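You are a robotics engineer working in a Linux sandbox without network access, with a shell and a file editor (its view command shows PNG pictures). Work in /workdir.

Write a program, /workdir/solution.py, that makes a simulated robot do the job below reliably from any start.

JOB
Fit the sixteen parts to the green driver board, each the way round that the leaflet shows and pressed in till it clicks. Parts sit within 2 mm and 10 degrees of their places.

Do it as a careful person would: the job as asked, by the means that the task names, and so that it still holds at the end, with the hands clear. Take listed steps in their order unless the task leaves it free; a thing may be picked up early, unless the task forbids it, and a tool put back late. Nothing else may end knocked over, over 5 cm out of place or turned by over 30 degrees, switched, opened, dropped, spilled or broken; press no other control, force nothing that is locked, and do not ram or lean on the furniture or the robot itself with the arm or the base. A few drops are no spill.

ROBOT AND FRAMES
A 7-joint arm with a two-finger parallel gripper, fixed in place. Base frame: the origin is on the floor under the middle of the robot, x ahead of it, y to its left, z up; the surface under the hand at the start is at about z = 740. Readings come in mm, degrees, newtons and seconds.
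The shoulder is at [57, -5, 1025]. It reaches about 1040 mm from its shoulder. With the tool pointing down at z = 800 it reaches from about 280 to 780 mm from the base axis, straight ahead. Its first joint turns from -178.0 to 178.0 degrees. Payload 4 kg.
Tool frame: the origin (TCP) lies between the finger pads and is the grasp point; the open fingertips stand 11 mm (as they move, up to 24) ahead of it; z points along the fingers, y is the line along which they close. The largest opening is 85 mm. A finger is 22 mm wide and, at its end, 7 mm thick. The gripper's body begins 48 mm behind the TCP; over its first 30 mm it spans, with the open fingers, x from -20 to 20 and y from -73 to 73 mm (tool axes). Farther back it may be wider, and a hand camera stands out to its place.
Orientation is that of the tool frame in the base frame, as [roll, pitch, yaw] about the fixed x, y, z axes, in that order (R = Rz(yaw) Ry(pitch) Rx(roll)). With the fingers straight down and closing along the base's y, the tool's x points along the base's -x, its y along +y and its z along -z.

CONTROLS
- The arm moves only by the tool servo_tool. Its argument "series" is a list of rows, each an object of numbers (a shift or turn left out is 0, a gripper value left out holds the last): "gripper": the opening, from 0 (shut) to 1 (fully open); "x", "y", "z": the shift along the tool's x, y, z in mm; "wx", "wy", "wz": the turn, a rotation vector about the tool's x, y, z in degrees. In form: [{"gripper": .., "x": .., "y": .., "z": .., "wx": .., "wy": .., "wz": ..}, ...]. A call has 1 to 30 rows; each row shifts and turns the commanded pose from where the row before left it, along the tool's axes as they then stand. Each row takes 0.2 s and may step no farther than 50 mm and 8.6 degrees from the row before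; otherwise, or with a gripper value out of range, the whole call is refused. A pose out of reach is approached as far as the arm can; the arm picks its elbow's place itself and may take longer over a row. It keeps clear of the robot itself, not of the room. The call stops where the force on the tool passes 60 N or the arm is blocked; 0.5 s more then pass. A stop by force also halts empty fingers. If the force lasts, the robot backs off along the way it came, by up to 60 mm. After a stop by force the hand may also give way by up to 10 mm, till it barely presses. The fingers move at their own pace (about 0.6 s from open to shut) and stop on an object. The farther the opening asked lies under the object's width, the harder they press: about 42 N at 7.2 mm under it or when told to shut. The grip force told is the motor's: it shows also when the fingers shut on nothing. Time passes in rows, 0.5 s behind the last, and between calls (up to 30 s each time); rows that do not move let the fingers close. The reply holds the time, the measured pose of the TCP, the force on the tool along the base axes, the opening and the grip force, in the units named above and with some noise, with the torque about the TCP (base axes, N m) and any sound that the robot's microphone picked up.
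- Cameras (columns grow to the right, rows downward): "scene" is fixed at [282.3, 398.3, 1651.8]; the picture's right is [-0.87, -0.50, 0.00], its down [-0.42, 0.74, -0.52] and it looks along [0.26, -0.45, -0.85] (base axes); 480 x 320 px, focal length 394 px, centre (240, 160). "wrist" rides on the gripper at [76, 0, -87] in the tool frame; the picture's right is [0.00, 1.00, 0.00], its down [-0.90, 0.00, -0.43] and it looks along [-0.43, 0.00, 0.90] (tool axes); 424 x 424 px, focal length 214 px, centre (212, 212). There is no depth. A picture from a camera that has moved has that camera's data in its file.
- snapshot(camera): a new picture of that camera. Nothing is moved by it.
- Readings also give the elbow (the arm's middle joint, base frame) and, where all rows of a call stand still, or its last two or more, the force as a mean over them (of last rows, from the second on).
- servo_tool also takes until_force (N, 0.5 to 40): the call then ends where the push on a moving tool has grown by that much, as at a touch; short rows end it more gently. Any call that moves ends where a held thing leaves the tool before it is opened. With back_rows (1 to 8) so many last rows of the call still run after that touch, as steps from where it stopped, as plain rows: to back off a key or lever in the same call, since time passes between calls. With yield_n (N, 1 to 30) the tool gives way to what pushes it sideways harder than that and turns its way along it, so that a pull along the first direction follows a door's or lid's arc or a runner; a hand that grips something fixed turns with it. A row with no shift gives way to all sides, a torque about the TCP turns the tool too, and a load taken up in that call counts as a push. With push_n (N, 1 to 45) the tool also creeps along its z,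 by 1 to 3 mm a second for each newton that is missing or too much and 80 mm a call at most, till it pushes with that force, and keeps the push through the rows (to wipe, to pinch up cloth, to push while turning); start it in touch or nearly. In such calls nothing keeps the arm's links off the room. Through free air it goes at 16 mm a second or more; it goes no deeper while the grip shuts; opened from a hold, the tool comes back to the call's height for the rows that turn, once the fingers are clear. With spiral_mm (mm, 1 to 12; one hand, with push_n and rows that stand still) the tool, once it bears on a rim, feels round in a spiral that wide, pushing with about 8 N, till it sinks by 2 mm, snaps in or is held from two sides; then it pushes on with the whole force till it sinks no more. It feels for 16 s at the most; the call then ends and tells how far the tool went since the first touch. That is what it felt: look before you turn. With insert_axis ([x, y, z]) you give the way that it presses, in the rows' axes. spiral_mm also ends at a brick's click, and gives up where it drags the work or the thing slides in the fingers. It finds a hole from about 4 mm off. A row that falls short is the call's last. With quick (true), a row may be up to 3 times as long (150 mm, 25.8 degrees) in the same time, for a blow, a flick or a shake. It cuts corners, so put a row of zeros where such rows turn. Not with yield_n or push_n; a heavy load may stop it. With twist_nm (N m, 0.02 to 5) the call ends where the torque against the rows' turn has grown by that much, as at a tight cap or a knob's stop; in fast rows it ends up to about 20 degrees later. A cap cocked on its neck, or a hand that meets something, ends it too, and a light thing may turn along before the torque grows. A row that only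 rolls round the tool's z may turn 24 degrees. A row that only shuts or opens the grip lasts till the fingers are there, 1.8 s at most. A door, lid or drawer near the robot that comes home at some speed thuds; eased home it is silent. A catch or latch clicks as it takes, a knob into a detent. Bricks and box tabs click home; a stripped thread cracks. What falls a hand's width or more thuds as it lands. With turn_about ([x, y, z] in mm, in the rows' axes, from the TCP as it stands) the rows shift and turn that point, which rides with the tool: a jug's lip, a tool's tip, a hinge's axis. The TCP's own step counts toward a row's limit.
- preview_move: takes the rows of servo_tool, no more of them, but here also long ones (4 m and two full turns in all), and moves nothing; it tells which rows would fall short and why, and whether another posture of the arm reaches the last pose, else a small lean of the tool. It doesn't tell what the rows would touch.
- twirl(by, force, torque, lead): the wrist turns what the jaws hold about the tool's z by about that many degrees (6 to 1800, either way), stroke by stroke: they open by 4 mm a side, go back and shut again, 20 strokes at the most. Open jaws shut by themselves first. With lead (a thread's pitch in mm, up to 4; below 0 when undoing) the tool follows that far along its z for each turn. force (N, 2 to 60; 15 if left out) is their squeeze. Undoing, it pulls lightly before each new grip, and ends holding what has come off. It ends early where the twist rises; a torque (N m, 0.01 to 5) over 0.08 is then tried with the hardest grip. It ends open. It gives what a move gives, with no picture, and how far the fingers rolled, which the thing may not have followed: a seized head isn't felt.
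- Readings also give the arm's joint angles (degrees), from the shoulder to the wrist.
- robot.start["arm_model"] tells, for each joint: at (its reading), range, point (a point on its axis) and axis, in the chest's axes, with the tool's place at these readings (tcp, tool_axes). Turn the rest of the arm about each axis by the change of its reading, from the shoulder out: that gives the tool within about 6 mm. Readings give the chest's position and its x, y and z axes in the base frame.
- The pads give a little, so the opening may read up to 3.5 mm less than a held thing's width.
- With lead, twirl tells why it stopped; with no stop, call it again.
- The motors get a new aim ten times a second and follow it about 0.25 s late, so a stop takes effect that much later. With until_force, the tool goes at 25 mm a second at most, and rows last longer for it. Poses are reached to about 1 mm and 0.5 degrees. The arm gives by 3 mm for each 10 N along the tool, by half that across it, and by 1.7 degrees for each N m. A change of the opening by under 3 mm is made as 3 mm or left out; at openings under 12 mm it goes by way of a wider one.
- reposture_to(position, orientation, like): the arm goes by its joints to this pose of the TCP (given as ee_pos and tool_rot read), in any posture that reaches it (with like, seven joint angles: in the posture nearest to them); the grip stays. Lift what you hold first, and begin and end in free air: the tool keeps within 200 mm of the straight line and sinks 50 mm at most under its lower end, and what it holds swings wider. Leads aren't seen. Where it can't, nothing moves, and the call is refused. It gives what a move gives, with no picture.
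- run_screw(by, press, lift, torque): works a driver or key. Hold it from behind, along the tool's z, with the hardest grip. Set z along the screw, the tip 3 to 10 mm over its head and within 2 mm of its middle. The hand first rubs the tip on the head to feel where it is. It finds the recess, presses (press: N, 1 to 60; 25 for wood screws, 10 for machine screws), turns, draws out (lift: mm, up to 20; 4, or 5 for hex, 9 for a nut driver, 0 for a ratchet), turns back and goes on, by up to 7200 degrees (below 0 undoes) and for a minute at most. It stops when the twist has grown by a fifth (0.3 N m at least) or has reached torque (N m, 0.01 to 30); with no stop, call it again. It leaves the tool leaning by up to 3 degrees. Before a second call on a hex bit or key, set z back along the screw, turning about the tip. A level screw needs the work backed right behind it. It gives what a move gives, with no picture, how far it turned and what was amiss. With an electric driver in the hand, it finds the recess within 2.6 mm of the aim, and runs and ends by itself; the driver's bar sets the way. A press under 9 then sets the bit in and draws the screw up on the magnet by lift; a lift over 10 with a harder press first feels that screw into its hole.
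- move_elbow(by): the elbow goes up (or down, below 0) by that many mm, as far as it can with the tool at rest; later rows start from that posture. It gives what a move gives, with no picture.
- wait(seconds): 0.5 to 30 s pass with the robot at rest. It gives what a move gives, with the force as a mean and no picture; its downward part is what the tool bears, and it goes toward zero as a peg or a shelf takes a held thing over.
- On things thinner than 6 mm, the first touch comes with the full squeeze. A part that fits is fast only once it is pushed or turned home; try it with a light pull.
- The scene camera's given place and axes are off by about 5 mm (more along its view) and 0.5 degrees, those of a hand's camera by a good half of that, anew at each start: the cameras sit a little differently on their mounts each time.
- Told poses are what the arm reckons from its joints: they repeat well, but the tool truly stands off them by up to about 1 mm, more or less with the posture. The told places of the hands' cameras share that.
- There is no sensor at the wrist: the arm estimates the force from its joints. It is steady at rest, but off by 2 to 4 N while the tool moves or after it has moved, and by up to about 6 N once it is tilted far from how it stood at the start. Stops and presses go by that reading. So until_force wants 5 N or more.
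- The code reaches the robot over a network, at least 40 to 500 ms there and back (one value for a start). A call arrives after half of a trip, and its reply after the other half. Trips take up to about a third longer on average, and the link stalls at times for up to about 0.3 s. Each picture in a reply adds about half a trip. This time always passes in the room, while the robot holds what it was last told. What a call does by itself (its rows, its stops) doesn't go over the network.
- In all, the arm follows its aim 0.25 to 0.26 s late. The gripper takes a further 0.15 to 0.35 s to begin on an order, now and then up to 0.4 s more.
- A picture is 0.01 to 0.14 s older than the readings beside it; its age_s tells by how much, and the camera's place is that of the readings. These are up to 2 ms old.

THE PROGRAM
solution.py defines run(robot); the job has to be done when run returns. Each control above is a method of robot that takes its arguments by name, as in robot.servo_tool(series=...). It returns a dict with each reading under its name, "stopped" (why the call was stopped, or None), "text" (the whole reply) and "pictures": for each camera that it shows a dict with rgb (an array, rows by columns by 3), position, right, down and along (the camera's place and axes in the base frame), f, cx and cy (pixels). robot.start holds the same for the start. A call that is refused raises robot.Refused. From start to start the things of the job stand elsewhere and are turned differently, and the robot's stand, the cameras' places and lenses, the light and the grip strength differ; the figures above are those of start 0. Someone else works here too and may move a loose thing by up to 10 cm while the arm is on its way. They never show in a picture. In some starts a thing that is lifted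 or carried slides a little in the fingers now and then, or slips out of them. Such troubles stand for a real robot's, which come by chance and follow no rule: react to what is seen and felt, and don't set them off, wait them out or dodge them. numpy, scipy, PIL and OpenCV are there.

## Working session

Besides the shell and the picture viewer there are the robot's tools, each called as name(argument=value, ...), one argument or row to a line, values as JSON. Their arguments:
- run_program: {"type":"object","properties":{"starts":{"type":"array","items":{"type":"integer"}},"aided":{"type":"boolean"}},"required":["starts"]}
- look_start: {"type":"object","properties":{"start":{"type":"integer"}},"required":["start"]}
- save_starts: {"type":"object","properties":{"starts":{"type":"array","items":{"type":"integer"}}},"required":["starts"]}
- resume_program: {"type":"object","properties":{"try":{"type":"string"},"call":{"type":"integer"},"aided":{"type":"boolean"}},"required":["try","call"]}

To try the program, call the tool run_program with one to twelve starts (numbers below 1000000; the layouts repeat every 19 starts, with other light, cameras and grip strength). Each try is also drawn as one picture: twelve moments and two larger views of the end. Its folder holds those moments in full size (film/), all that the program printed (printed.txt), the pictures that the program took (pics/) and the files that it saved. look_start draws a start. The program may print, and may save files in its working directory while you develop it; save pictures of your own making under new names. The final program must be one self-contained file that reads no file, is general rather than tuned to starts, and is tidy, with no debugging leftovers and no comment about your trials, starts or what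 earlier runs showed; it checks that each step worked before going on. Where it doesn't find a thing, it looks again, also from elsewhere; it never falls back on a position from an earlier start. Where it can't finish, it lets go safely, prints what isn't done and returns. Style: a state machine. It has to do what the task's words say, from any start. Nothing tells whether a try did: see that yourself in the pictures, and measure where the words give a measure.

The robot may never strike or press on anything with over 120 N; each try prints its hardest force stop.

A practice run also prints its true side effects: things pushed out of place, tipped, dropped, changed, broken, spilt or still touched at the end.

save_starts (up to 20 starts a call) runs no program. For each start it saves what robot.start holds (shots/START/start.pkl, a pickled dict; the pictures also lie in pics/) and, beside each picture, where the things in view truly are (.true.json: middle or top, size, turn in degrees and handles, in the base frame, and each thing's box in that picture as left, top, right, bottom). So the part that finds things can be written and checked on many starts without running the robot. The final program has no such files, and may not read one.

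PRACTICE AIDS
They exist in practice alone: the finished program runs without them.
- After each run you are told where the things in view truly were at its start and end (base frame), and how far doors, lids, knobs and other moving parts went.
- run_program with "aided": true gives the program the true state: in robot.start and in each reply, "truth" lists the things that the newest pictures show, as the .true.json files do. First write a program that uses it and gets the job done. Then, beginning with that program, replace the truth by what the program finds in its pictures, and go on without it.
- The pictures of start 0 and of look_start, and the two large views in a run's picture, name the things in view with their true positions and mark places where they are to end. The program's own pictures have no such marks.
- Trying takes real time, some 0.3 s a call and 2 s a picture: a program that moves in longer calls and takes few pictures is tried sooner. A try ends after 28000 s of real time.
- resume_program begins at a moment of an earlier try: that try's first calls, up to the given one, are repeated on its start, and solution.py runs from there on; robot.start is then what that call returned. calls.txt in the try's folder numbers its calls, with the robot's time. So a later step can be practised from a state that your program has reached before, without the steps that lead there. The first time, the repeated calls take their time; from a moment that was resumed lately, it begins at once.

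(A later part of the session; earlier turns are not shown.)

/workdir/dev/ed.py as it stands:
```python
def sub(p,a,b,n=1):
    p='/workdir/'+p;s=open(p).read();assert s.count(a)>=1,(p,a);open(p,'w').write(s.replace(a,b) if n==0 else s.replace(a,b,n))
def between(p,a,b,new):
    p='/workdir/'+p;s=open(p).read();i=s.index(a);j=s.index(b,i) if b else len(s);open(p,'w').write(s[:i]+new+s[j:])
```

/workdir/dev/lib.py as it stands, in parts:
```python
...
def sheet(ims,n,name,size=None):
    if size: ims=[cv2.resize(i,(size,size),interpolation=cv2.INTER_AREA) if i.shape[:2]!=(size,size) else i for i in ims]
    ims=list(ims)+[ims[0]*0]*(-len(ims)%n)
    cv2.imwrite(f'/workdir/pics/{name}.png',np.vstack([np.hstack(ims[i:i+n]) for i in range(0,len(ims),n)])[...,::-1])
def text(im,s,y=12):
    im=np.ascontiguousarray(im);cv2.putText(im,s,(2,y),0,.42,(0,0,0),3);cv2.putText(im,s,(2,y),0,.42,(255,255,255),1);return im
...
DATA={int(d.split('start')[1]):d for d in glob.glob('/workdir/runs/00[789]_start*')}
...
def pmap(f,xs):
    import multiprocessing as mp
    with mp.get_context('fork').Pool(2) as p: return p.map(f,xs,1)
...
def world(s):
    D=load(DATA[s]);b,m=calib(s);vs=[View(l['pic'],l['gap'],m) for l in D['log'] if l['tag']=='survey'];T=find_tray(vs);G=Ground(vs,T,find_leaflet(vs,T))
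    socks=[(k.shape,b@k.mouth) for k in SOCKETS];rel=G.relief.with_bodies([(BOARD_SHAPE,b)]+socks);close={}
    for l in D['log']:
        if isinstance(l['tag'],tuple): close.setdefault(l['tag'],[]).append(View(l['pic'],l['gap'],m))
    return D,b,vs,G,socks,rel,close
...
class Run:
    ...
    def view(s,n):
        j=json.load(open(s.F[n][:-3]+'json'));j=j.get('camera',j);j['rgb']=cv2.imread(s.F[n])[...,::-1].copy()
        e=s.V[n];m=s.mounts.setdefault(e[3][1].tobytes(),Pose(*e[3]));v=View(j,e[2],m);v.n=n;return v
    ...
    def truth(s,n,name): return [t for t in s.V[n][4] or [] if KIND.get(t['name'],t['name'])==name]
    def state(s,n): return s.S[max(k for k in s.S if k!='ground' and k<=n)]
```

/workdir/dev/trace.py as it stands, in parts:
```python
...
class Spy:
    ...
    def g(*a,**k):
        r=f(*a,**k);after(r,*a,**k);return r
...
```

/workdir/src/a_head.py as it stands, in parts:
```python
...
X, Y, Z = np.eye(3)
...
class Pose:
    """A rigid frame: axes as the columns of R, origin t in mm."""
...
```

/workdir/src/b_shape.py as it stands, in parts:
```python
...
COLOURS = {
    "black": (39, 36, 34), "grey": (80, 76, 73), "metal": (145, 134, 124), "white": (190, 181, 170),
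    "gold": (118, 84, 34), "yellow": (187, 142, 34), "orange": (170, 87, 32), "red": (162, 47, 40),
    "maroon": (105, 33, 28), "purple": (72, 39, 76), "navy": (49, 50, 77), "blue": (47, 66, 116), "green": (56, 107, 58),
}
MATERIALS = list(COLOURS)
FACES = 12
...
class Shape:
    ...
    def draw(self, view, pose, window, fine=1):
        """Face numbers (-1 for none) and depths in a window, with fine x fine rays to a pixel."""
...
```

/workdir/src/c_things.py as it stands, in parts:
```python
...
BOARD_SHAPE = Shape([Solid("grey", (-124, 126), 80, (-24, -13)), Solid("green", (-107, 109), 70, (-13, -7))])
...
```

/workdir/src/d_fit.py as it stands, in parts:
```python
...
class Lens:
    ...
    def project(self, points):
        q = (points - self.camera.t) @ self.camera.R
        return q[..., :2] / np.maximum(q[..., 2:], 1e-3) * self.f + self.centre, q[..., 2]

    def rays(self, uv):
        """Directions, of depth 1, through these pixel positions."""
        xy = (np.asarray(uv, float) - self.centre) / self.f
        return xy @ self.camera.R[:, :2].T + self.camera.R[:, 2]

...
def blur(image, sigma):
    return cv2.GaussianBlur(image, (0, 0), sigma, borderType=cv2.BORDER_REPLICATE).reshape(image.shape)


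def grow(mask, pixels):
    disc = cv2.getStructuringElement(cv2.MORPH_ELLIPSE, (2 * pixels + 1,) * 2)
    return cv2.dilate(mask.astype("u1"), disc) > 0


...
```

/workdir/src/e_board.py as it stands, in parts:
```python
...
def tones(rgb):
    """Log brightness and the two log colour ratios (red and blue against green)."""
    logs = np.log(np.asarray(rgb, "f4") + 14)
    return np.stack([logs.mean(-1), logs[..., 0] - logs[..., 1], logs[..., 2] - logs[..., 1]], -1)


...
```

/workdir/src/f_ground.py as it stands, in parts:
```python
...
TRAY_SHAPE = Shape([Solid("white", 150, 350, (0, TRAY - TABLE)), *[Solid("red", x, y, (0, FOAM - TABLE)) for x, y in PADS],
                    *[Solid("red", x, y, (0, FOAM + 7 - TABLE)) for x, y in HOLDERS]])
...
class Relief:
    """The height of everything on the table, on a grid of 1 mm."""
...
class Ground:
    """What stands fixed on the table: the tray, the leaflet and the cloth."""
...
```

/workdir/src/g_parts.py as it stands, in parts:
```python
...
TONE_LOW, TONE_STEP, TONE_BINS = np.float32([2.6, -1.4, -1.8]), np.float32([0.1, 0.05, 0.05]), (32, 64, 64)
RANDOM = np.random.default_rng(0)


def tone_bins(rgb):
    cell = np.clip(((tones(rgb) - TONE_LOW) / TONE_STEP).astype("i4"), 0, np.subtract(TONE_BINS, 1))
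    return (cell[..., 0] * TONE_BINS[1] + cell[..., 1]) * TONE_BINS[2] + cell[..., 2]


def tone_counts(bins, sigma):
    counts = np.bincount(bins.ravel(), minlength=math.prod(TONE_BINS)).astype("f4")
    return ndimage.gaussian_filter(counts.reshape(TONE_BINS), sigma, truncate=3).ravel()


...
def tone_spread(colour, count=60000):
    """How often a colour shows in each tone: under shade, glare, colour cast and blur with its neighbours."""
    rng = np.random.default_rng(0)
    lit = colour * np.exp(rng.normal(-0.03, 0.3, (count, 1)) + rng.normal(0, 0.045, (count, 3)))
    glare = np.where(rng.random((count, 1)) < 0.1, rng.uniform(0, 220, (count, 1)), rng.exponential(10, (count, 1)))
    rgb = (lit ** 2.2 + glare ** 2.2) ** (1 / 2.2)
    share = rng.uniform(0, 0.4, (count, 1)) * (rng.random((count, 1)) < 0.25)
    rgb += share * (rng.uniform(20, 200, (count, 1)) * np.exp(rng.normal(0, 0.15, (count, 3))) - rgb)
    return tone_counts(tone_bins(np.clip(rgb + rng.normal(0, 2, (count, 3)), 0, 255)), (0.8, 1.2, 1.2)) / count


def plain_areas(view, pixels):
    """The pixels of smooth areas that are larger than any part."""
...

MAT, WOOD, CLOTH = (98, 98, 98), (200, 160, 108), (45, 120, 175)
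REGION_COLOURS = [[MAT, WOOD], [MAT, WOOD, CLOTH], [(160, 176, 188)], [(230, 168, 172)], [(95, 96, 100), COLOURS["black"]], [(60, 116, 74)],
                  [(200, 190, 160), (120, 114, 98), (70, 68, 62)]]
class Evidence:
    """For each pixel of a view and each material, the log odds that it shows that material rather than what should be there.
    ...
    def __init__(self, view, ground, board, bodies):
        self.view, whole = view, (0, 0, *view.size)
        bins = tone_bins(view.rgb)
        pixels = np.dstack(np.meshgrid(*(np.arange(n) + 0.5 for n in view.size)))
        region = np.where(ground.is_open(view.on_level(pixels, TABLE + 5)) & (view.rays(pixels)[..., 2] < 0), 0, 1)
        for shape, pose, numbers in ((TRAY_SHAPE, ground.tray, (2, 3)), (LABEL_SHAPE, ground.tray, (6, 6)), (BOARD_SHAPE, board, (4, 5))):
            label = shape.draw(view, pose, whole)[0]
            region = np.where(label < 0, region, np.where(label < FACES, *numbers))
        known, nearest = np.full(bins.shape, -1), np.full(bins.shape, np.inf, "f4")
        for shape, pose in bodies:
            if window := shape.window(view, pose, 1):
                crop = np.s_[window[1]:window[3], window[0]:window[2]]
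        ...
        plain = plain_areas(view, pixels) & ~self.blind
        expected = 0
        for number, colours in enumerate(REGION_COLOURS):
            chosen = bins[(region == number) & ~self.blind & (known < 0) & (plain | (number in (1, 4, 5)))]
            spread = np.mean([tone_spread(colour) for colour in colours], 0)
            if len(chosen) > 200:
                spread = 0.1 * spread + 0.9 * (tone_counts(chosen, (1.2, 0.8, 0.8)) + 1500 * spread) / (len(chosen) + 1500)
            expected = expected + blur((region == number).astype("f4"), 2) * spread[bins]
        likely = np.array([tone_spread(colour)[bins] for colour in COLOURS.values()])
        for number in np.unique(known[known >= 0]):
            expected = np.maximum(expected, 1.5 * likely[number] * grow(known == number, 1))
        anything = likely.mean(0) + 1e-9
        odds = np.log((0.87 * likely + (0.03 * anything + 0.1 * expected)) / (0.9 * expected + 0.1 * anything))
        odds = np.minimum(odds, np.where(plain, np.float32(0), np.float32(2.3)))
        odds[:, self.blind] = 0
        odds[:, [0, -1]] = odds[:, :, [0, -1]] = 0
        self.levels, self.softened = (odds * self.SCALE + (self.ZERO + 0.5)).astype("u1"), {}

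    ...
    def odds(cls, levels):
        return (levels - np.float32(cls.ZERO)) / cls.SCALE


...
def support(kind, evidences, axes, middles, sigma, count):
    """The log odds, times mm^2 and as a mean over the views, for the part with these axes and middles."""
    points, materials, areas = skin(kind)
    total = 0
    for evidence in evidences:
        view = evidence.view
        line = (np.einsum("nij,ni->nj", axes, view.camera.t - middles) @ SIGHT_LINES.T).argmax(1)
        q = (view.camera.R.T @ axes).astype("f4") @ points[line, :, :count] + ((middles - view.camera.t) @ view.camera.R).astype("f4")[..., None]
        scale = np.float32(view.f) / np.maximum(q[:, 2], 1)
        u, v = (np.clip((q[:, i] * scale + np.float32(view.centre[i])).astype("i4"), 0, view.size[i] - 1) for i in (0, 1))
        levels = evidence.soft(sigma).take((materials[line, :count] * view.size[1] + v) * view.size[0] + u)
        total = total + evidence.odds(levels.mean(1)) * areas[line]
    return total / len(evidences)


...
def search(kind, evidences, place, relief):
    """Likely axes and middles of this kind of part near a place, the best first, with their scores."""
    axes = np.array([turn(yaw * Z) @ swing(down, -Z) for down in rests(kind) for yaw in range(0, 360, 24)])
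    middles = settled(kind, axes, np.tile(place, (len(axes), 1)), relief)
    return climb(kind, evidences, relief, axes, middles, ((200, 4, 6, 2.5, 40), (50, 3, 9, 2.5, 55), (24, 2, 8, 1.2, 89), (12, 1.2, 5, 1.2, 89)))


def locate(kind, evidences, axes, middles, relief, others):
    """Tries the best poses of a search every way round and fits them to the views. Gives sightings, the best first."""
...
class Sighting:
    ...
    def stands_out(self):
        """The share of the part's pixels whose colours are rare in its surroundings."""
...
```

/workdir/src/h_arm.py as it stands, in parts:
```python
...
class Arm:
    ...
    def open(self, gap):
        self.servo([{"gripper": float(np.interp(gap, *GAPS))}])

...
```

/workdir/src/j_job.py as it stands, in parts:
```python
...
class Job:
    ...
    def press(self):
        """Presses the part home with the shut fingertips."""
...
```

View /workdir/pics/q1.png

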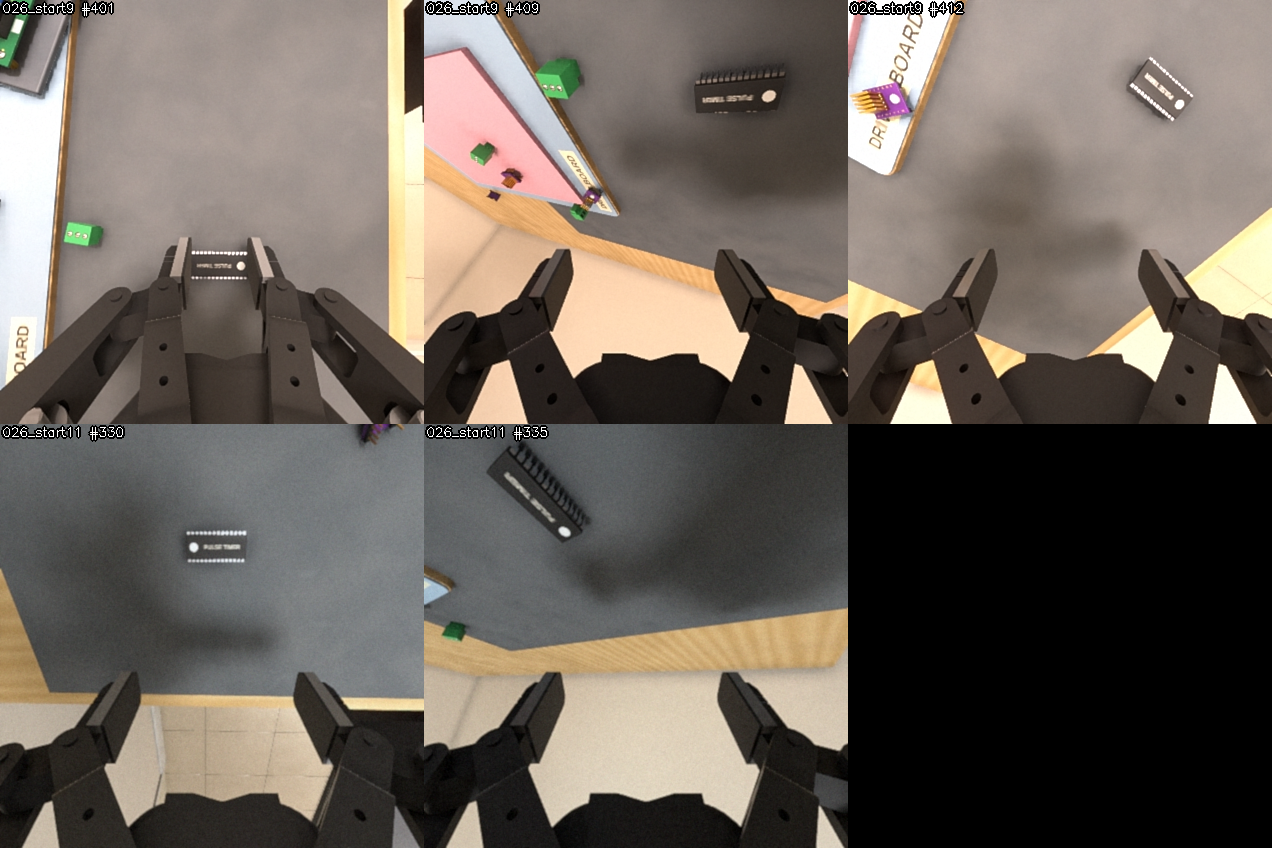

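```bash
cd /workdir; cat src/f_ground.py | sed -n 1,125p | cut -c1-170; grep -n "COLOURS =" -A6 src/*.py | cut -c1-220
```

```text
# --------------------------------------------------------------------------- the ground that the parts lie on
#
# The tray's and the leaflet's frames lie on the table, with x away from the robot.

PADS = [((-111, 112.5), (160, 324.5)), ((-74.5, 112.5), (-320, -160))]
HOLDERS = [((80, 92), (-299, -281)), ((14.5, 26.5), (-292, -268)), ((-45.5, -33.5), (-292, -268))]
TRAY_SHAPE = Shape([Solid("white", 150, 350, (0, TRAY - TABLE)), *[Solid("red", x, y, (0, FOAM - TABLE)) for x, y in PADS],
                    *[Solid("red", x, y, (0, FOAM + 7 - TABLE)) for x, y in HOLDERS]])
LABEL_SHAPE = Shape([Solid("white", (-144, -124), (239, 339), (0, TRAY - TABLE))])
LEAFLET_SHAPE = Shape([Solid("white", (0, 20), 216, (0, 300))])
LEAFLET_LEAN = 29
TABLE_TOP = ((-350, 330), (-620, 600))


def is_pink(tone):
    return (tone[..., 1] > 0.08) & (tone[..., 2] > -0.14)


def is_pale(tone):
    return (tone[..., 0] > 4.85) & (tone[..., 2] > -0.2)


def is_cloth(tone):
    return (tone[..., 1] - tone[..., 2] < -0.36) & (tone[..., 2] > 0)


def find_tray(views):
    """The tray's pose, from its two pink pads; None if they are not in the views."""
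    boxes = [(weight, np.mean(x), np.mean(y), np.ptp(x) / 2 + rim, np.ptp(y) / 2 + rim) for x, y in PADS for weight, rim in ((2, 0), (-1, 16))]
    place, yaw, score = best_match(from_above(views, FOAM, is_pink), boxes, range(-12, 13, 2), 360)
    if score < 0.4:
        return None
    steps = np.linspace(0.05, 0.95, 14)[:, None]
    rims = [np.array([[x[i], y[j], FOAM - TABLE] for i, j in ((0, 0), (1, 0), (1, 1), (0, 1), (0, 0))]) for x, y in PADS]
    points = np.array([a + steps * (b - a) for rim in rims for a, b in zip(rim, rim[1:])])
    outward = np.array([np.cross(unit(side[1] - side[0]), Z) for side in points])[:, None]
    reds = [tones(blur(view.rgb, 0.7))[..., :2].sum(2) for view in views]

    def frame(p):
        return Pose(turn(p[2] / 5 * Z), (*p[:2], TABLE))

    def dullness(p, reach):
        total = 0
        for view, red in zip(views, reds):
            inner, outer = (view.project(frame(p) @ (points + side * reach * outward))[0] for side in (-1, 1))
            shown = np.minimum(*(sample(np.isinf(view.fingers).astype("f4"), uv) for uv in (inner, outer))) > 0.99
            total -= np.clip(sample(red, inner) - sample(red, outer), 0, 0.3)[shown].sum()
        return total

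    best = np.array([*place, 5 * yaw])
    for reach in (5, 1.5):
        best = optimize.minimize(dullness, best, (reach,), "Nelder-Mead", options={
            "initial_simplex": best + reach * np.vstack([np.zeros(3), np.eye(3)]), "xatol": 0.15, "fatol": 1}).x
    return frame(best)


def find_leaflet(views, tray):
    """The pose of the leaflet that leans behind the tray; None if it is not in the views."""
    pale = from_above(views, TABLE, is_pale)
    pale[(FIELD - tray.t[:2]) @ tray.R[:2, 0] < TRAY_SHAPE.hi[0] + 10] = 0
    place, yaw, score = best_match(pale, [(2, 10, 0, 10, 210), (-1, 2, 0, 18, 240)], range(-16, 17), 260)
    return Pose(turn(yaw * Z) @ turn(LEAFLET_LEAN * Y), (*place, TABLE)) if score > 0.4 else None


class Relief:
    """The height of everything on the table, on a grid of 1 mm."""

    ORIGIN, SIZE = FIELD[0, 0].astype(int), tuple(int(n * CELL) for n in FIELD.shape[:2])

    def __init__(self, heights):
        self.heights = heights

    def with_bodies(self, bodies):
        heights = self.heights.copy()
        for shape, pose in bodies:
            points, middle, distance = pose @ shape.tips, pose @ shape.middle, 100 * shape.radius
            lo = np.maximum(points.min(0)[:2].astype(int) - 1 - self.ORIGIN, 0)
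            hi = np.minimum(points.max(0)[:2].astype(int) + 2 - self.ORIGIN, self.SIZE)
            if (hi > lo).all():
                lens = Lens(Pose(np.c_[Y, X, -Z], middle + distance * Z), distance, self.SIZE)
                lens.centre = (middle[:2] - self.ORIGIN + 0.5)[::-1]
                area = heights[lo[0]:hi[0], lo[1]:hi[1]]
                np.maximum(area, middle[2] + distance - shape.draw(lens, pose, (*lo[::-1], *hi[::-1]))[1], out=area)
        return Relief(heights)

    def widened(self, margin):
        return Relief(cv2.dilate(self.heights, cv2.getStructuringElement(cv2.MORPH_ELLIPSE, (2 * margin + 1,) * 2)))

    def under(self, points):
        cell = np.clip(np.rint(points[..., :2]).astype(int) - self.ORIGIN, 0, np.subtract(self.SIZE, 1))
        return self.heights[cell[..., 0], cell[..., 1]]

    def clearance(self, points):
        """How far the lowest of these points (along the last axis but one) is above the relief."""
        return (points[..., 2] - self.under(points)).min(-1)


class Ground:
    """What stands fixed on the table: the tray, the leaflet and the cloth."""

    def __init__(self, views, tray, leaflet):
        self.tray, self.leaflet = tray, leaflet
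        local = (FIELD - tray.t[:2]) @ tray.R[:2, :2]
        cloth = (from_above(views, TABLE + 8, is_cloth) > 0.4) & (np.abs(local) > TRAY_SHAPE.hi[:2] + 12).any(2)
        cloth = cv2.morphologyEx(cloth.astype("u1"), cv2.MORPH_OPEN, np.ones((7, 7), "u1"))
        for outline in cv2.findContours(grow(cloth, 3).astype("u1"), cv2.RETR_EXTERNAL, cv2.CHAIN_APPROX_SIMPLE)[0]:
            cv2.fillConvexPoly(cloth, cv2.convexHull(outline), 1)
        cloth = cloth > 0
        behind = (FIELD - leaflet.t[:2]) @ np.c_[unit(leaflet.R[:2, 0]), leaflet.R[:2, 1]]
        on_table = np.all([(lo < local[..., i]) & (local[..., i] < hi) for i, (lo, hi) in enumerate(TABLE_TOP)], 0)
        self.open = on_table & ~cloth & ~((behind[..., 0] > 0) & (np.abs(behind[..., 1]) < LEAFLET_SHAPE.hi[1]))
        heights = np.where(local[..., 1] > TABLE_TOP[1][1], 2000, np.where(cloth, TABLE + 25, TABLE)).astype("f4")
        relief = Relief(np.kron(heights, np.ones((int(CELL),) * 2, "f4")))
        self.relief = relief.with_bodies([(TRAY_SHAPE, tray), (LEAFLET_SHAPE, leaflet)])

    def is_open(self, points):
        """Whether a part could lie at these places."""
        cell = np.rint((points[..., :2] - FIELD[0, 0]) / CELL).astype(int)
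        inside = ((cell >= 0) & (cell < FIELD.shape[:2])).all(-1)
        return inside & self.open[cell[..., 0] * inside, cell[..., 1] * inside]
src/b_shape.py:3:COLOURS = {
src/b_shape.py-4-    "black": (39, 36, 34), "grey": (80, 76, 73), "metal": (145, 134, 124), "white": (190, 181, 170),
src/b_shape.py-5-    "gold": (118, 84, 34), "yellow": (187, 142, 34), "orange": (170, 87, 32), "red": (162, 47, 40),
src/b_shape.py-6-    "maroon": (105, 33, 28), "purple": (72, 39, 76), "navy": (49, 50, 77), "blue": (47, 66, 116), "green": (56, 107, 58),
src/b_shape.py-7-}
src/b_shape.py-8-MATERIALS = list(COLOURS)
src/b_shape.py-9-FACES = 12
--
src/g_parts.py:41:REGION_COLOURS = [[MAT, WOOD], [MAT, WOOD, CLOTH], [(160, 176, 188)], [(230, 168, 172)], [(95, 96, 100), COLOURS["black"]], [(60, 116, 74)],
src/g_parts.py-42-                  [(200, 190, 160), (120, 114, 98), (70, 68, 62)]]
src/g_parts.py-43-
src/g_parts.py-44-
src/g_parts.py-45-class Evidence:
src/g_parts.py-46-    """For each pixel of a view and each material, the log odds that it shows that material rather than what should be there.
src/g_parts.py-47-
```

```bash
cd /workdir; cat >> dev/lib.py <<'E'
    def ground(s,n):
        st=s.state(n);g=Ground.__new__(Ground);g.tray,g.leaflet=Pose(*st['tray']),Pose(*st['leaflet']);g.open=s.S['ground'][0];g.relief=Relief(s.S['ground'][1].astype('f4'));return g,Pose(*st['board']),st
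def oddsim(e,mat):
    o=e.odds(e.levels[MATERIALS.index(mat)]);return np.dstack([np.clip(-o*110,0,255),np.clip(o*110,0,255),0*o]).astype('u1')
E
cat > dev/q2.py <<'E'
exec(open('dev/lib.py').read())
ims=[]
for d,ns in (('026_start9',(409,412)),('026_start11',(330,335))):
    R=Run(d);g,b,st=R.ground(ns[0]);evs=[Evidence(R.view(n),g,b,[]) for n in ns]
    t=R.truth(ns[0],'chip')[0];rel=g.relief
    for e in evs:
        uv=e.view.project(np.array(t['centre']))[0].astype(int);c=np.s_[max(uv[1]-60,0):max(uv[1]-60,0)+120,uv[0]-60:uv[0]+60]
        ims+=[cv2.resize(i[c],(240,240),interpolation=0) for i in (e.view.rgb,oddsim(e,'black'),oddsim(e,'metal'))]
        print(e.view.rgb[uv[1]+3,uv[0]],e.view.rgb[uv[1]+40,uv[0]])
    a,m,s=search('chip',evs,np.array(t['centre']),rel);S=locate('chip',evs,a,m,rel,[]);print(S[0].middle,S[0].support,S[0].misfit,S[0].stands_out())
sheet(ims,6,'q1')
E
python3 dev/q2.py
```

```text
[50 43 38] [77 69 62]
[121 104  94] [165 152 145]
[387.64 371.34 745.32] -33.13523555768138 0.5987853556871414 0.168578111584741
[120 118 113] [111 112 116]
[52 49 49] [ 98 100  99]
[375.83 400.48 743.81] -92.22170759212028 0.7643047869205475 0.5161133483421589
```

View /workdir/pics/q1.png

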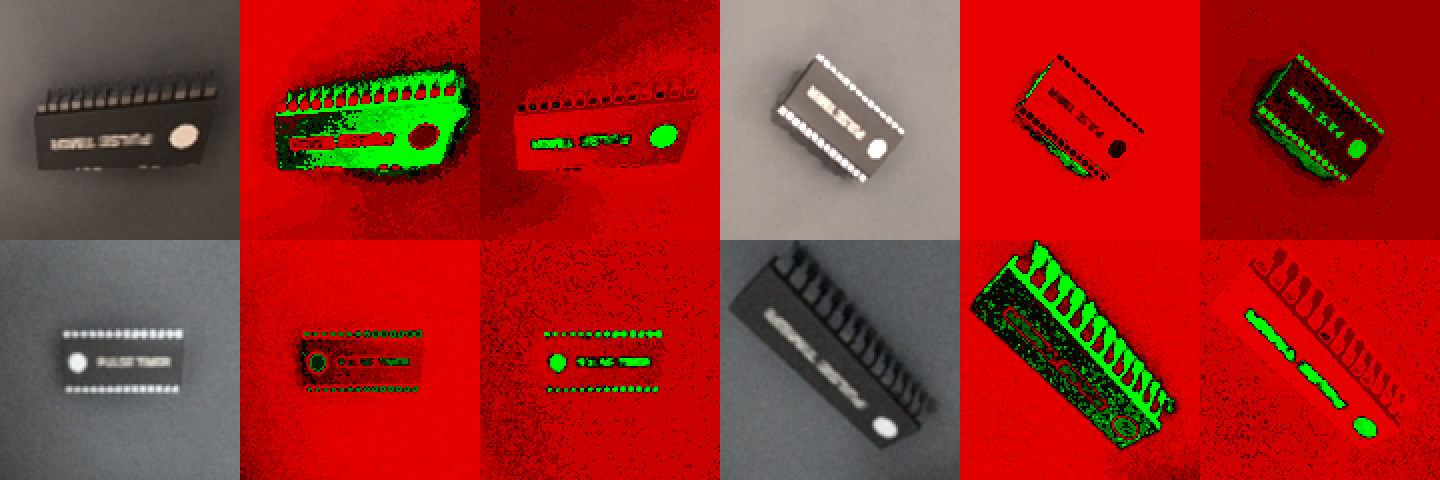

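```bash
cd /workdir; cat dev/p2.py; echo ------; cat dev/p3.py; echo -----; cat dev/p9.py; ls dev | tr '\n' ' '
```

```text
from lib import *
def f(s):
    D,b,vs,G,socks,rel,close=world(s);out=[];rng=np.random.default_rng(s)
    for (name,P),views in close.items():
        k=KIND[name]
        if len(sys.argv)>1 and k not in sys.argv[1:]:continue
        P=np.array(P);T=([t for t in D['truth'] if t['name']==name and np.allclose(t['centre'],P)]+[None])[0];t0=time.process_time()
        E=[Evidence(v,G,b,socks) for v in views];t1=time.process_time()
        c=search(k,E,P+rng.normal(0,3,3),rel);t2=time.process_time()
        res=[(x.rating,x.support,x.misfit,pk(x.pose)) for x in locate(k,E,*c[:2],rel,socks)];t3=time.process_time();q=Pose(*res[0][3])
        out.append(dict(s=s,k=k,P=P,T=T,res=res,dt=(t1-t0,t2-t1,t3-t2),ims=[overlay(v,SHAPES[k],q,half=int(SHAPES[k].radius*214/v.project(q.t)[1]+6),scale=3) for v in views]))
    return out
R=[r for o in pmap(f,sorted(DATA)) for r in o];pickle.dump(R,open('dev/p2.pkl','wb'))
print(np.mean([r['dt'] for r in R],0))
------
from lib import *
R=pickle.load(open('dev/p2.pkl','rb'));bad=[];import collections;st=collections.defaultdict(list)
for r in R:
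    k=r['k'];q=Pose(*r['res'][0][3]);T=r['T'];tilt=angle_between(q.R[:,2],Z);e=q@SHAPES[k].middle-r['P']
    dt=tilt-T['tilt'] if T else 0;dy=0
    if T and T['tilt']<30:
        per=180 if k=='relay' else 360;dy=(math.degrees(math.atan2(q.R[1,0],q.R[0,0]))-T['yaw']+per/2)%per-per/2
    sym=lambda a,b:min(a.angle_to(b),a.angle_to(b@Pose(turn(180*Z))) if k=='relay' or 'fuse' in k else 999)
    alt=max([x[0] for x in r['res'][1:] if sym(q,Pose(*x[3]))>20]+[0])
    if (T and np.linalg.norm(e)>3.5) or abs(dt)>5 or abs(dy)>6: bad.append(r);print(r['s'],k,e,'tilt',round(tilt),T and T['tilt'],round(dy),[np.round(x[:3],2).tolist() for x in r['res']])
    elif T: st[k].append((*e,dt,dy,r['res'][0][0],r['res'][0][0]-r['res'][0][1],r['res'][0][2],(r['res'][0][0]-alt)/r['res'][0][0]))
for k,v in st.items(): v=np.array(v);print(k[:6],len(v),'sd',v[:,:5].std(0),'z',v[:,2].mean().round(1),'score',np.percentile(v[:,5],[0,50]).round(),'gain',v[:,6].mean().round(),'mis',np.percentile(v[:,7],[50,100]),'margin',np.percentile(v[:,8],[0,10,50]))
if bad: sheet([text(cv2.resize(i,(150,150)),'%d %s'%(r['s'],r['k'])) for r in bad[:24] for i in (r['ims']*3)[:3]],9,'a')
-----
from lib import *
import collections
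def f(s):
    D,b,vs,G,socks,rel,close=world(s);t0=time.process_time();want=collections.Counter(k.kind for k in SOCKETS);found=[]
    for rnd in range(3):
        E=[Evidence(v,G,b,socks+[(x.shape,x.pose) for x in found]) for v in vs];new=spot_parts(E,want,G,rel);found+=new;want-=collections.Counter(x.kind for x in new)
        if not want or not new:break
    T=[(KIND[n],np.array(P)) for n,P in close];msg=[];st=[];ims=[]
    for k,P in T:
        d=min([np.linalg.norm((x.middle-P)[:2]) for x in found if x.kind==k]+[999])
        if d>17: msg.append('MISS %s %s'%(k,P));ims+=[text(overlay(e.view,SHAPES[k],Pose(t=P-SHAPES[k].middle),half=30,scale=3,col=(0,0,0)),'%d miss %s'%(s,k)) for e in showing(E,P,2)]
    for x in found:
        d=min([np.linalg.norm((x.middle-P)[:2]) for k,P in T if x.kind==k]+[999]);r=x.support/skin(x.kind)[2].mean();so=x.stands_out()
        if d>17: msg.append('FALSE %s %s %.2f so%.2f'%(x.kind,x.middle.round(),r,so));ims+=[text(overlay(e.view,x.shape,x.pose,half=30,scale=3),'%d false %s'%(s,x.kind)) for e in showing(E,x.middle,2)]
        else: st.append((x.kind,d,r,so))
    print(s,rnd,round(time.process_time()-t0,1),*msg,flush=True);return st,ims
R=pmap(f,sorted(DATA));S=[x for r in R for x in r[0]]
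for k in SHAPES: print(k,np.percentile([x[1] for x in S if x[0]==k],[50,100]),np.percentile([x[2] for x in S if x[0]==k],[0,10,50]),np.percentile([x[3] for x in S if x[0]==k],[0,10,50]))
sheet([i for r in R for i in r[1]][:48],8,'a')
b1.py b2.py b3.py b4.py b5.py b6.py b7.py b8.py b9.py ba0.pkl base.py build.sh cal.pkl cal2.pkl dims.py e1.py e2.py e3.py e4.py e5.py ed.py fit0.py fit1.py fit2.py g1.py g2.py g3.py ground.pkl inst.pkl lib.py models.py p1.py p10.py p2.pkl p2.py p3.py p4.pkl p4.py p5.py p6.py p7.py p8.py p9.py params.json poses0.pkl prof1.py q1.py q2.pkl q2.py q3.py q4.py r1.py r2.py r3.py s1.py s2.py short.sh solution_collect.py t1.py t2.py t3.py t4.py t5.py t6.py t7.py t8.py trace.py traymean.npy v1.py v2.py x1.py x2.py x3.py x_base.py x_fd.py x_pos.py x_scan.py x_wig.py xa.py 
```

```bash
cd /workdir
sed -i 's/spot_parts(E,want,G,rel)/spot_parts(E,want,G,rel,lambda p:not any(map(p.overlaps,found)))/' dev/p9.py
(time python3 dev/p9.py) 2>&1 | cut -c1-200 | tail -34; (time python3 dev/p2.py) 2>&1 | tail -4; python3 dev/p3.py | cut -c1-190
```

```text
19 0 4.4
20 0 4.4
22 0 2.5
21 1 4.4
23 0 2.9 FALSE plug [715. 226. 766.] 1.37 so1.00
24 0 2.6
25 0 2.7
26 0 2.9
27 0 2.7
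29 0 2.7
28 2 5.6 MISS driver [516. 462. 759.] FALSE driver [796. 540. 754.] 0.55 so0.87
30 0 2.4 MISS chip [696. 295. 760.] FALSE chip [635.  55. 787.] 0.94 so1.00
31 0 2.3
33 0 1.8
32 1 3.2
34 0 2.0
35 0 2.0
36 0 2.1
37 0 2.0
controller [1.32 2.76] [1.09 1.47 1.76] [0.95 0.97 0.98]
chip [1.2  2.95] [1.39 1.44 1.69] [0.8  0.86 0.97]
capacitor [1.31 7.44] [0.79 1.12 1.41] [0.88 0.92 0.96]
power module [0.95 2.22] [1.31 1.39 1.59] [0.95 0.97 0.99]
driver [0.98 7.94] [0.18 0.47 0.86] [0.78 0.95 0.98]
plug [ 1.35 10.08] [0.73 1.22 1.53] [0.54 0.95 0.99]
relay [ 1.52 11.53] [0.28 1.1  1.56] [0.54 0.97 0.99]
yellow fuse [ 4.95 13.53] [1.42 2.06 2.35] [0.87 0.9  0.97]
red fuse [1.39 9.06] [0.65 1.17 2.32] [0.5  0.86 0.96]

real	0m39.445s
user	1m15.157s
sys	0m0.858s

real	1m42.042s
user	2m52.543s
sys	0m5.051s
19 power module [ 6.33 17.05 10.17] tilt 97 0 131 [[-861.57, -1059.66, 0.32], [-892.47, -1086.07, 0.31], [-1020.14, -1189.48, 0.26]]
21 driver [-32.33   3.92   1.57] tilt 176 0 -48 [[-260.27, -385.08, 0.86], [-298.31, -419.85, 0.71], [-316.4, -404.78, 0.38]]
23 plug [-0.73 -1.74 -0.26] tilt 3 0 179 [[549.58, 555.24, 0.17], [516.78, 571.49, 0.23], [508.1, 563.54, 0.23]]
24 power module [-2.21 -0.71 -3.85] tilt 2 0 0 [[1067.5, 1359.14, 0.42]]
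24 chip [-1.27 -1.49 -3.55] tilt 2 0 0 [[836.78, 909.68, 0.23], [717.94, 895.53, 0.42], [605.61, 814.56, 0.62]]
25 power module [ 6.9  -4.66  9.17] tilt 116 0 109 [[-929.91, -1061.75, 0.22], [-937.61, -1059.61, 0.22], [-945.68, -1089.97, 0.2]]
28 chip [-0.96 -0.25 -4.99] tilt 1 0 0 [[851.74, 994.17, 0.28], [814.95, 1030.4, 0.43], [700.19, 989.82, 0.58]]
30 plug [-1.7   1.68  0.98] tilt 14 0 -123 [[-708.89, -606.97, 0.06], [-711.82, -612.66, 0.06], [-735.02, -614.74, 0.06]]
32 controller [-0.21 -0.41  0.25] tilt 7 0 0 [[811.69, 984.9, 0.37]]
32 plug [ -2.48 -21.63   6.92] tilt 89 0 85 [[913.87, 831.88, 0.11], [761.25, 832.99, 0.25], [638.14, 739.02, 0.32]]
red fu 19 sd [0.68 0.56 0.62 1.27 0.  ] z 0.4 score [401. 612.] gain 20.0 mis [0.14 0.26] margin [0.15 0.23 0.49]
relay 38 sd [0.66 0.55 0.65 0.66 0.44] z -0.4 score [1153. 1421.] gain 29.0 mis [0.15 0.26] margin [0.3  0.38 1.  ]
capaci 19 sd [0.76 0.62 0.51 1.06 0.  ] z -0.0 score [453. 673.] gain 11.0 mis [0.14 0.26] margin [0.03 0.06 0.11]
contro 18 sd [0.54 0.64 0.57 0.68 0.29] z -0.2 score [ 751. 1099.] gain -105.0 mis [0.26 0.46] margin [1. 1. 1.]
driver 74 sd [0.54 0.6  0.74 0.8  0.69] z 0.2 score [161. 359.] gain -31.0 mis [0.25 0.46] margin [0.2 1.  1. ]
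plug 72 sd [0.53 0.66 0.67 0.77 0.68] z 0.2 score [533. 664.] gain 40.0 mis [0.12 0.28] margin [0.04 0.08 0.17]
chip 17 sd [0.66 0.76 0.8  1.78 0.36] z 0.2 score [558. 804.] gain -50.0 mis [0.24 0.47] margin [0.01 0.08 0.17]
power  16 sd [0.61 0.5  0.68 0.7  0.34] z -0.2 score [1021. 1256.] gain -90.0 mis [0.24 0.44] margin [1. 1. 1.]
yellow 2 sd [0.41 0.34 0.69 2.07 0.  ] z -0.8 score [497. 498.] gain -40.0 mis [0.24 0.29] margin [0.23 0.31 0.62]
```

```bash
cd /workdir; cp -r src /tmp/src_026; python3 - <<'E'
exec(open('dev/ed.py').read())
p='src/g_parts.py'
sub(p,'''def tone_bins(rgb):
    cell = np.clip(((tones(rgb) - TONE_LOW)''','''def tone_bins(tone):
    cell = np.clip(((tone - TONE_LOW)''')
sub(p,'tone_counts(tone_bins(np.clip(rgb + rng.normal(0, 2, (count, 3)), 0, 255)),','tone_counts(tone_bins(tones(np.clip(rgb + rng.normal(0, 2, (count, 3)), 0, 255))),')
sub(p,'''MAT, WOOD, CLOTH =''','''def surroundings(tone, region, plain):
    """For each pixel: the tone of the nearest plain ground, how far that can be trusted, and how much brighter than usual it shows."""
    core = ~grow(~plain, 3) & np.isin(region, (0, 2, 3))
    if not core.any():
        return tone, 0, 0
    distance, nearest = ndimage.distance_transform_edt(~core, return_indices=True)
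    local = (blur(tone * core[..., None], 4) / (blur(core.astype("f4"), 4)[..., None] + 1e-6))[tuple(nearest)]
    trust = np.clip(2 - distance / 30, 0, 1).astype("f4") * (region == region[tuple(nearest)])
    usual = np.where((region == 0) & (local[..., 1] - local[..., 2] > 0.36), tones(WOOD)[0], tones([colours[0] for colours in REGION_COLOURS])[region, 0])
    return local, trust, trust * np.clip(local[..., 0] - usual, -0.5, 0.7)


MAT, WOOD, CLOTH =''')
sub(p,'''        bins = tone_bins(view.rgb)
''','''        tone = tones(view.rgb)
        bins = tone_bins(tone)
''')
sub(p,'''        likely = np.array([tone_spread(colour)[bins] for colour in COLOURS.values()])
''','''        local, trust, gain = surroundings(tone, region, plain)
        deviation = (tone - local) / np.float32([0.11, 0.05, 0.05])
        deviation[..., 0] *= np.where(deviation[..., 0] < 0, 0.7, 1)
        expected = expected + LW * trust * (0.048 * np.exp(-(deviation ** 2).sum(2) / 2) - expected)
        dimmed = tone_bins(tone - np.multiply.outer(gain, X.astype("f4")))
        likely = np.array([(1 - GW) * tone_spread(colour)[bins] + GW * tone_spread(colour)[dimmed] for colour in COLOURS.values()])
''')
sub(p,'RANDOM = np.random.default_rng(0)\n','RANDOM = np.random.default_rng(0)\nLW, GW = 0.7, 0.6\n')
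E
python3 dev/q2.py; (time python3 dev/p9.py) 2>&1 | cut -c1-200 | grep -v -E '^[0-9]+ [0-9] [0-9.]+$'
```

```text
[50 43 38] [77 69 62]
[121 104  94] [165 152 145]
[388.92 368.18 736.79] -15.198823832199555 0.6678427755832672 0.2544596483828893
[120 118 113] [111 112 116]
[52 49 49] [ 98 100  99]
[376.52 401.05 739.54] 22.484774261621368 0.7534303069114685 0.4247479714777477
23 0 2.9 FALSE plug [716. 226. 767.] 1.32 so0.98
28 1 3.4 MISS driver [516. 462. 759.] FALSE driver [800. 544. 749.] 0.40 so0.95
30 0 2.0 MISS chip [696. 295. 760.] FALSE chip [636.  55. 787.] 0.96 so1.00
35 1 3.2 MISS relay [ 547. -279.  765.] MISS yellow fuse [ 529.65 -230.03  753.  ] MISS driver [531. 316. 759.] FALSE yellow fuse [ 545. -268.  752.] 2.51 so0.87 FALSE driver [ 545. -278.  759.] 0.43 
controller [1.34 3.35] [1.13 1.64 1.81] [0.91 0.96 0.98]
chip [1.49 3.27] [1.38 1.48 1.77] [0.82 0.92 0.97]
capacitor [1.38 6.66] [0.91 1.18 1.48] [0.69 0.91 0.96]
power module [1.3  3.26] [1.26 1.34 1.66] [0.96 0.97 0.99]
driver [1.15 7.06] [0.14 0.65 0.99] [0.73 0.96 0.98]
plug [1.46 6.95] [1.07 1.28 1.54] [0.44 0.95 0.99]
relay [1.29 9.91] [0.1  1.15 1.54] [0.55 0.95 0.99]
yellow fuse [ 5.02 13.85] [1.29 2.04 2.46] [0.87 0.92 0.98]
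red fuse [1.32 7.29] [0.65 1.53 2.37] [0.53 0.85 0.96]

real	0m38.997s
user	1m11.340s
sys	0m0.701s
```

View /workdir/pics/q1.png

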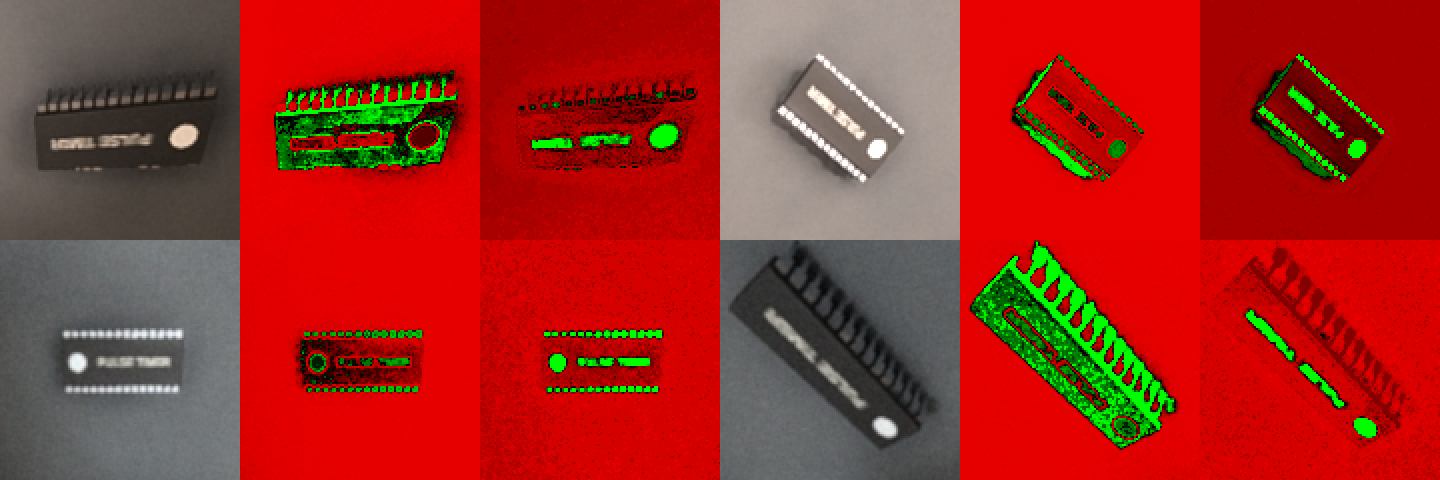

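```bash
cd /workdir; cat > dev/q5.py <<'E'
from lib import *
def f(s):
    D,b,vs,G,socks,rel,close=world(s);acc=np.zeros((24,24));cnt=acc+1e-6
    for v in vs+[x for c in close.values() for x in c]:
        px=np.dstack(np.meshgrid(*(np.arange(n)+.5 for n in v.size)));r=v.rays(px);r/=np.linalg.norm(r,axis=2,keepdims=True)
        lab=TRAY_SHAPE.draw(v,G.tray,(0,0,424,424))[0];m=(lab>=0)&(lab<FACES)&plain_areas(v,px)&np.isinf(v.fingers)&(BOARD_SHAPE.draw(v,b,(0,0,424,424))[0]<0)
        if m.sum()<3000: continue
        t=tones(v.rgb);val=t[...,1]-t[...,2]
        i=((r[m][:,:2]+1)*12).astype(int).clip(0,23);np.add.at(acc,(i[:,0],i[:,1]),val[m]);np.add.at(cnt,(i[:,0],i[:,1]),1)
    a=acc/cnt;a=np.where(cnt>30,a-np.median(a[cnt>30]),-1)
    return text(cv2.resize(cv2.applyColorMap(np.clip(a*900+60,0,255).astype('u1'),cv2.COLORMAP_JET)[...,::-1]*(cnt>30)[...,None].astype('u1'),(144,144),interpolation=0),str(s))
sheet(pmap(f,sorted(DATA)),7,'q1')
E
python3 dev/q5.py
```

```text
(no output)
```

View /workdir/pics/q1.png

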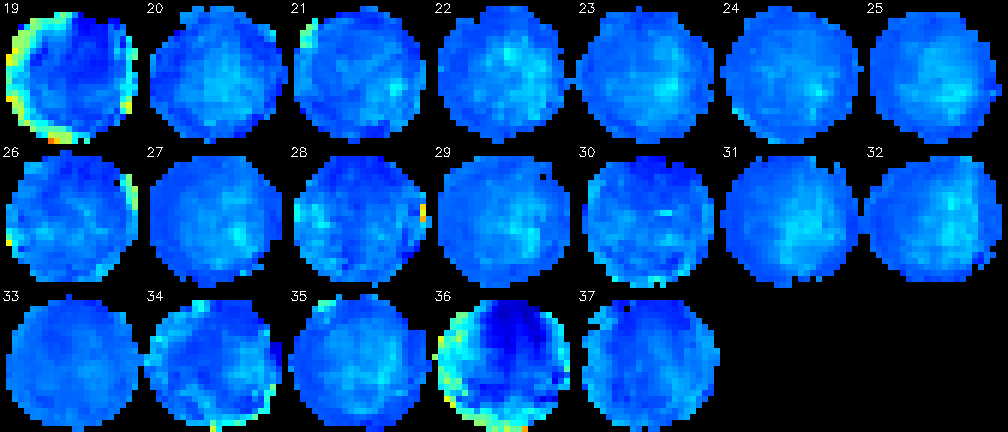

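```bash
cd /workdir; python3 - <<'E'
exec(open('dev/ed.py').read())
p='src/g_parts.py'
sub(p,'glare = np.where(rng.random((count, 1)) < 0.1, rng.uniform(0, 220, (count, 1)), rng.exponential(10, (count, 1)))',
 'glare = rng.uniform(0, 1, (count, 1)) * rng.choice([20, 130, 220], (count, 1), p=[0.67, 0.25, 0.08])')
sub(p,'''        deviation[..., 0] *= np.where(deviation[..., 0] < 0, 0.7, 1)
''','')
sub(p,'0.048 * np.exp','0.058 * np.exp')
sub(p,'''    total = 0
    for evidence in evidences:
        view = evidence.view
        line =''','''    totals = []
    for evidence in evidences:
        view = evidence.view
        line =''')
sub(p,'''        total = total + evidence.odds(levels.mean(1)) * areas[line]
    return total / len(evidences)''','''        totals.append(evidence.odds(levels.mean(1)) * areas[line])
    return np.average(np.sort(totals, 0), 0, [TRIM] + [1] * (len(totals) - 1))''')
sub(p,'LW, GW = 0.7, 0.6','LW, GW, TRIM = 0.7, 0.6, 0.4')
E
python3 dev/q2.py | grep -v '^\[ *[0-9]* '; python3 dev/p9.py 2>&1 | cut -c1-200 | grep -v -E '^[0-9]+ [0-9] [0-9.]+$'; python3 dev/p2.py;  python3 dev/p3.py | cut -c1-150
```

```text
[388.4  364.93 745.59] 273.2865627674522 0.22258136421442032 0.405908305772398
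[374.91 403.43 740.92] 314.50899039318114 0.6977886706590652 0.42879429140966935
23 0 2.4 FALSE plug [715. 226. 765.] 1.41 so1.00
28 1 3.8 MISS driver [516. 462. 759.] FALSE driver [799. 546. 751.] 0.42 so0.83
controller [1.75 4.13] [1.28 1.64 1.91] [0.92 0.94 0.97]
chip [1.41 2.5 ] [0.99 1.67 2.04] [0.8  0.9  0.96]
capacitor [1.56 6.26] [1.24 1.35 1.6 ] [0.88 0.93 0.96]
power module [1.07 2.15] [1.34 1.56 1.73] [0.92 0.96 0.99]
driver [0.97 5.99] [0.24 0.78 1.12] [0.72 0.95 0.98]
plug [1.37 7.17] [1.17 1.33 1.68] [0.6  0.94 0.98]
relay [1.26 8.72] [0.46 1.26 1.69] [0.57 0.96 0.99]
yellow fuse [ 4.82 13.49] [1.69 2.2  2.52] [0.84 0.92 0.97]
red fuse [1.4  4.81] [1.36 1.95 2.47] [0.85 0.87 0.95]
[0.3  0.06 0.2 ]
19 power module [ 6.83 13.1   8.96] tilt 105 0 122 [[-899.19, -981.88, 0.2], [-933.68, -1144.16, 0.3], [-1055.54, -1211.84, 0.21]]
21 driver [-17.48   2.54   1.97] tilt 83 0 -136 [[-487.64, -548.51, 0.24], [-487.75, -539.48, 0.25], [-493.72, -572.76, 0.3]]
22 plug [ 0.01 -0.09  0.09] tilt 7 0 178 [[701.99, 662.85, 0.11], [568.39, 652.04, 0.26], [547.15, 625.71, 0.26]]
22 plug [0.29 0.3  4.74] tilt 177 0 -180 [[548.91, 618.93, 0.24], [513.98, 633.13, 0.4], [476.71, 564.35, 0.34]]
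24 power module [-2.2  -0.73 -3.88] tilt 2 0 0 [[1092.61, 1389.58, 0.42]]
24 chip [-1.26 -1.48 -3.53] tilt 2 0 0 [[876.37, 956.81, 0.24], [752.62, 942.88, 0.43], [651.38, 876.49, 0.62]]
25 power module [13.85  8.06  8.55] tilt 121 0 -34 [[-874.43, -954.69, 0.17], [-906.38, -1039.96, 0.21], [-1042.14, -1144.07, 0.2]]
28 controller [-0.33 -1.22 -0.93] tilt 17 23 0 [[920.45, 1176.43, 0.48], [891.39, 1121.87, 0.46]]
28 chip [-0.94 -0.32 -4.96] tilt 1 0 0 [[953.02, 1110.21, 0.27], [860.16, 1083.69, 0.43], [750.87, 1038.45, 0.57]]
29 plug [-0.21  0.4   4.25] tilt 176 0 -179 [[607.03, 674.57, 0.22], [580.46, 677.02, 0.32], [572.3, 664.67, 0.28]]
30 capacitor [-1.78 -5.64 -0.54] tilt 89 90 0 [[696.47, 655.83, 0.13], [691.73, 663.16, 0.14], [636.66, 614.91, 0.14]]
30 plug [ -1.81 -10.53   1.23] tilt 18 0 -37 [[-724.07, -630.84, 0.06], [-729.09, -646.98, 0.07], [-783.37, -647.98, 0.06]]
32 plug [2.11 4.43 2.11] tilt 90 90 0 [[732.05, 759.1, 0.2], [726.35, 786.62, 0.24], [694.88, 781.07, 0.29]]
32 plug [ -1.79 -16.78   6.82] tilt 85 0 -95 [[774.68, 846.02, 0.25], [690.1, 797.71, 0.32], [682.36, 762.89, 0.28]]
35 plug [ 0.5  -1.16 -0.37] tilt 83 90 0 [[557.22, 753.92, 0.57], [509.51, 699.51, 0.64], [494.03, 690.93, 0.58]]
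red fu 19 sd [0.68 0.56 0.62 1.26 0.  ] z 0.4 score [461. 650.] gain 21.0 mis [0.14 0.26] margin [0.18 0.23 1.  ]
relay 38 sd [0.69 0.55 0.72 0.67 0.42] z -0.4 score [1248. 1514.] gain 33.0 mis [0.15 0.26] margin [0.28 0.33 1.  ]
capaci 18 sd [0.68 0.63 0.46 0.64 0.  ] z 0.0 score [518. 731.] gain 10.0 mis [0.16 0.24] margin [0.02 0.05 0.1 ]
contro 18 sd [0.54 0.62 0.56 0.45 0.28] z -0.2 score [ 911. 1200.] gain -114.0 mis [0.26 0.39] margin [0.43 0.83 1.  ]
driver 74 sd [0.53 0.6  0.75 0.91 0.7 ] z 0.2 score [199. 407.] gain -36.0 mis [0.25 0.45] margin [0.04 1.   1.  ]
plug 68 sd [0.52 0.66 0.65 0.77 0.69] z 0.2 score [549. 683.] gain 40.0 mis [0.12 0.28] margin [0.01 0.08 0.17]
chip 17 sd [0.59 0.76 0.78 1.72 0.35] z 0.2 score [628. 910.] gain -52.0 mis [0.24 0.45] margin [0.   0.06 0.16]
power  16 sd [0.61 0.5  0.7  0.73 0.34] z -0.2 score [1064. 1301.] gain -94.0 mis [0.24 0.44] margin [1. 1. 1.]
yellow 2 sd [0.4  0.34 0.69 2.07 0.  ] z -0.8 score [523. 534.] gain -42.0 mis [0.24 0.29] margin [1. 1. 1.]
```

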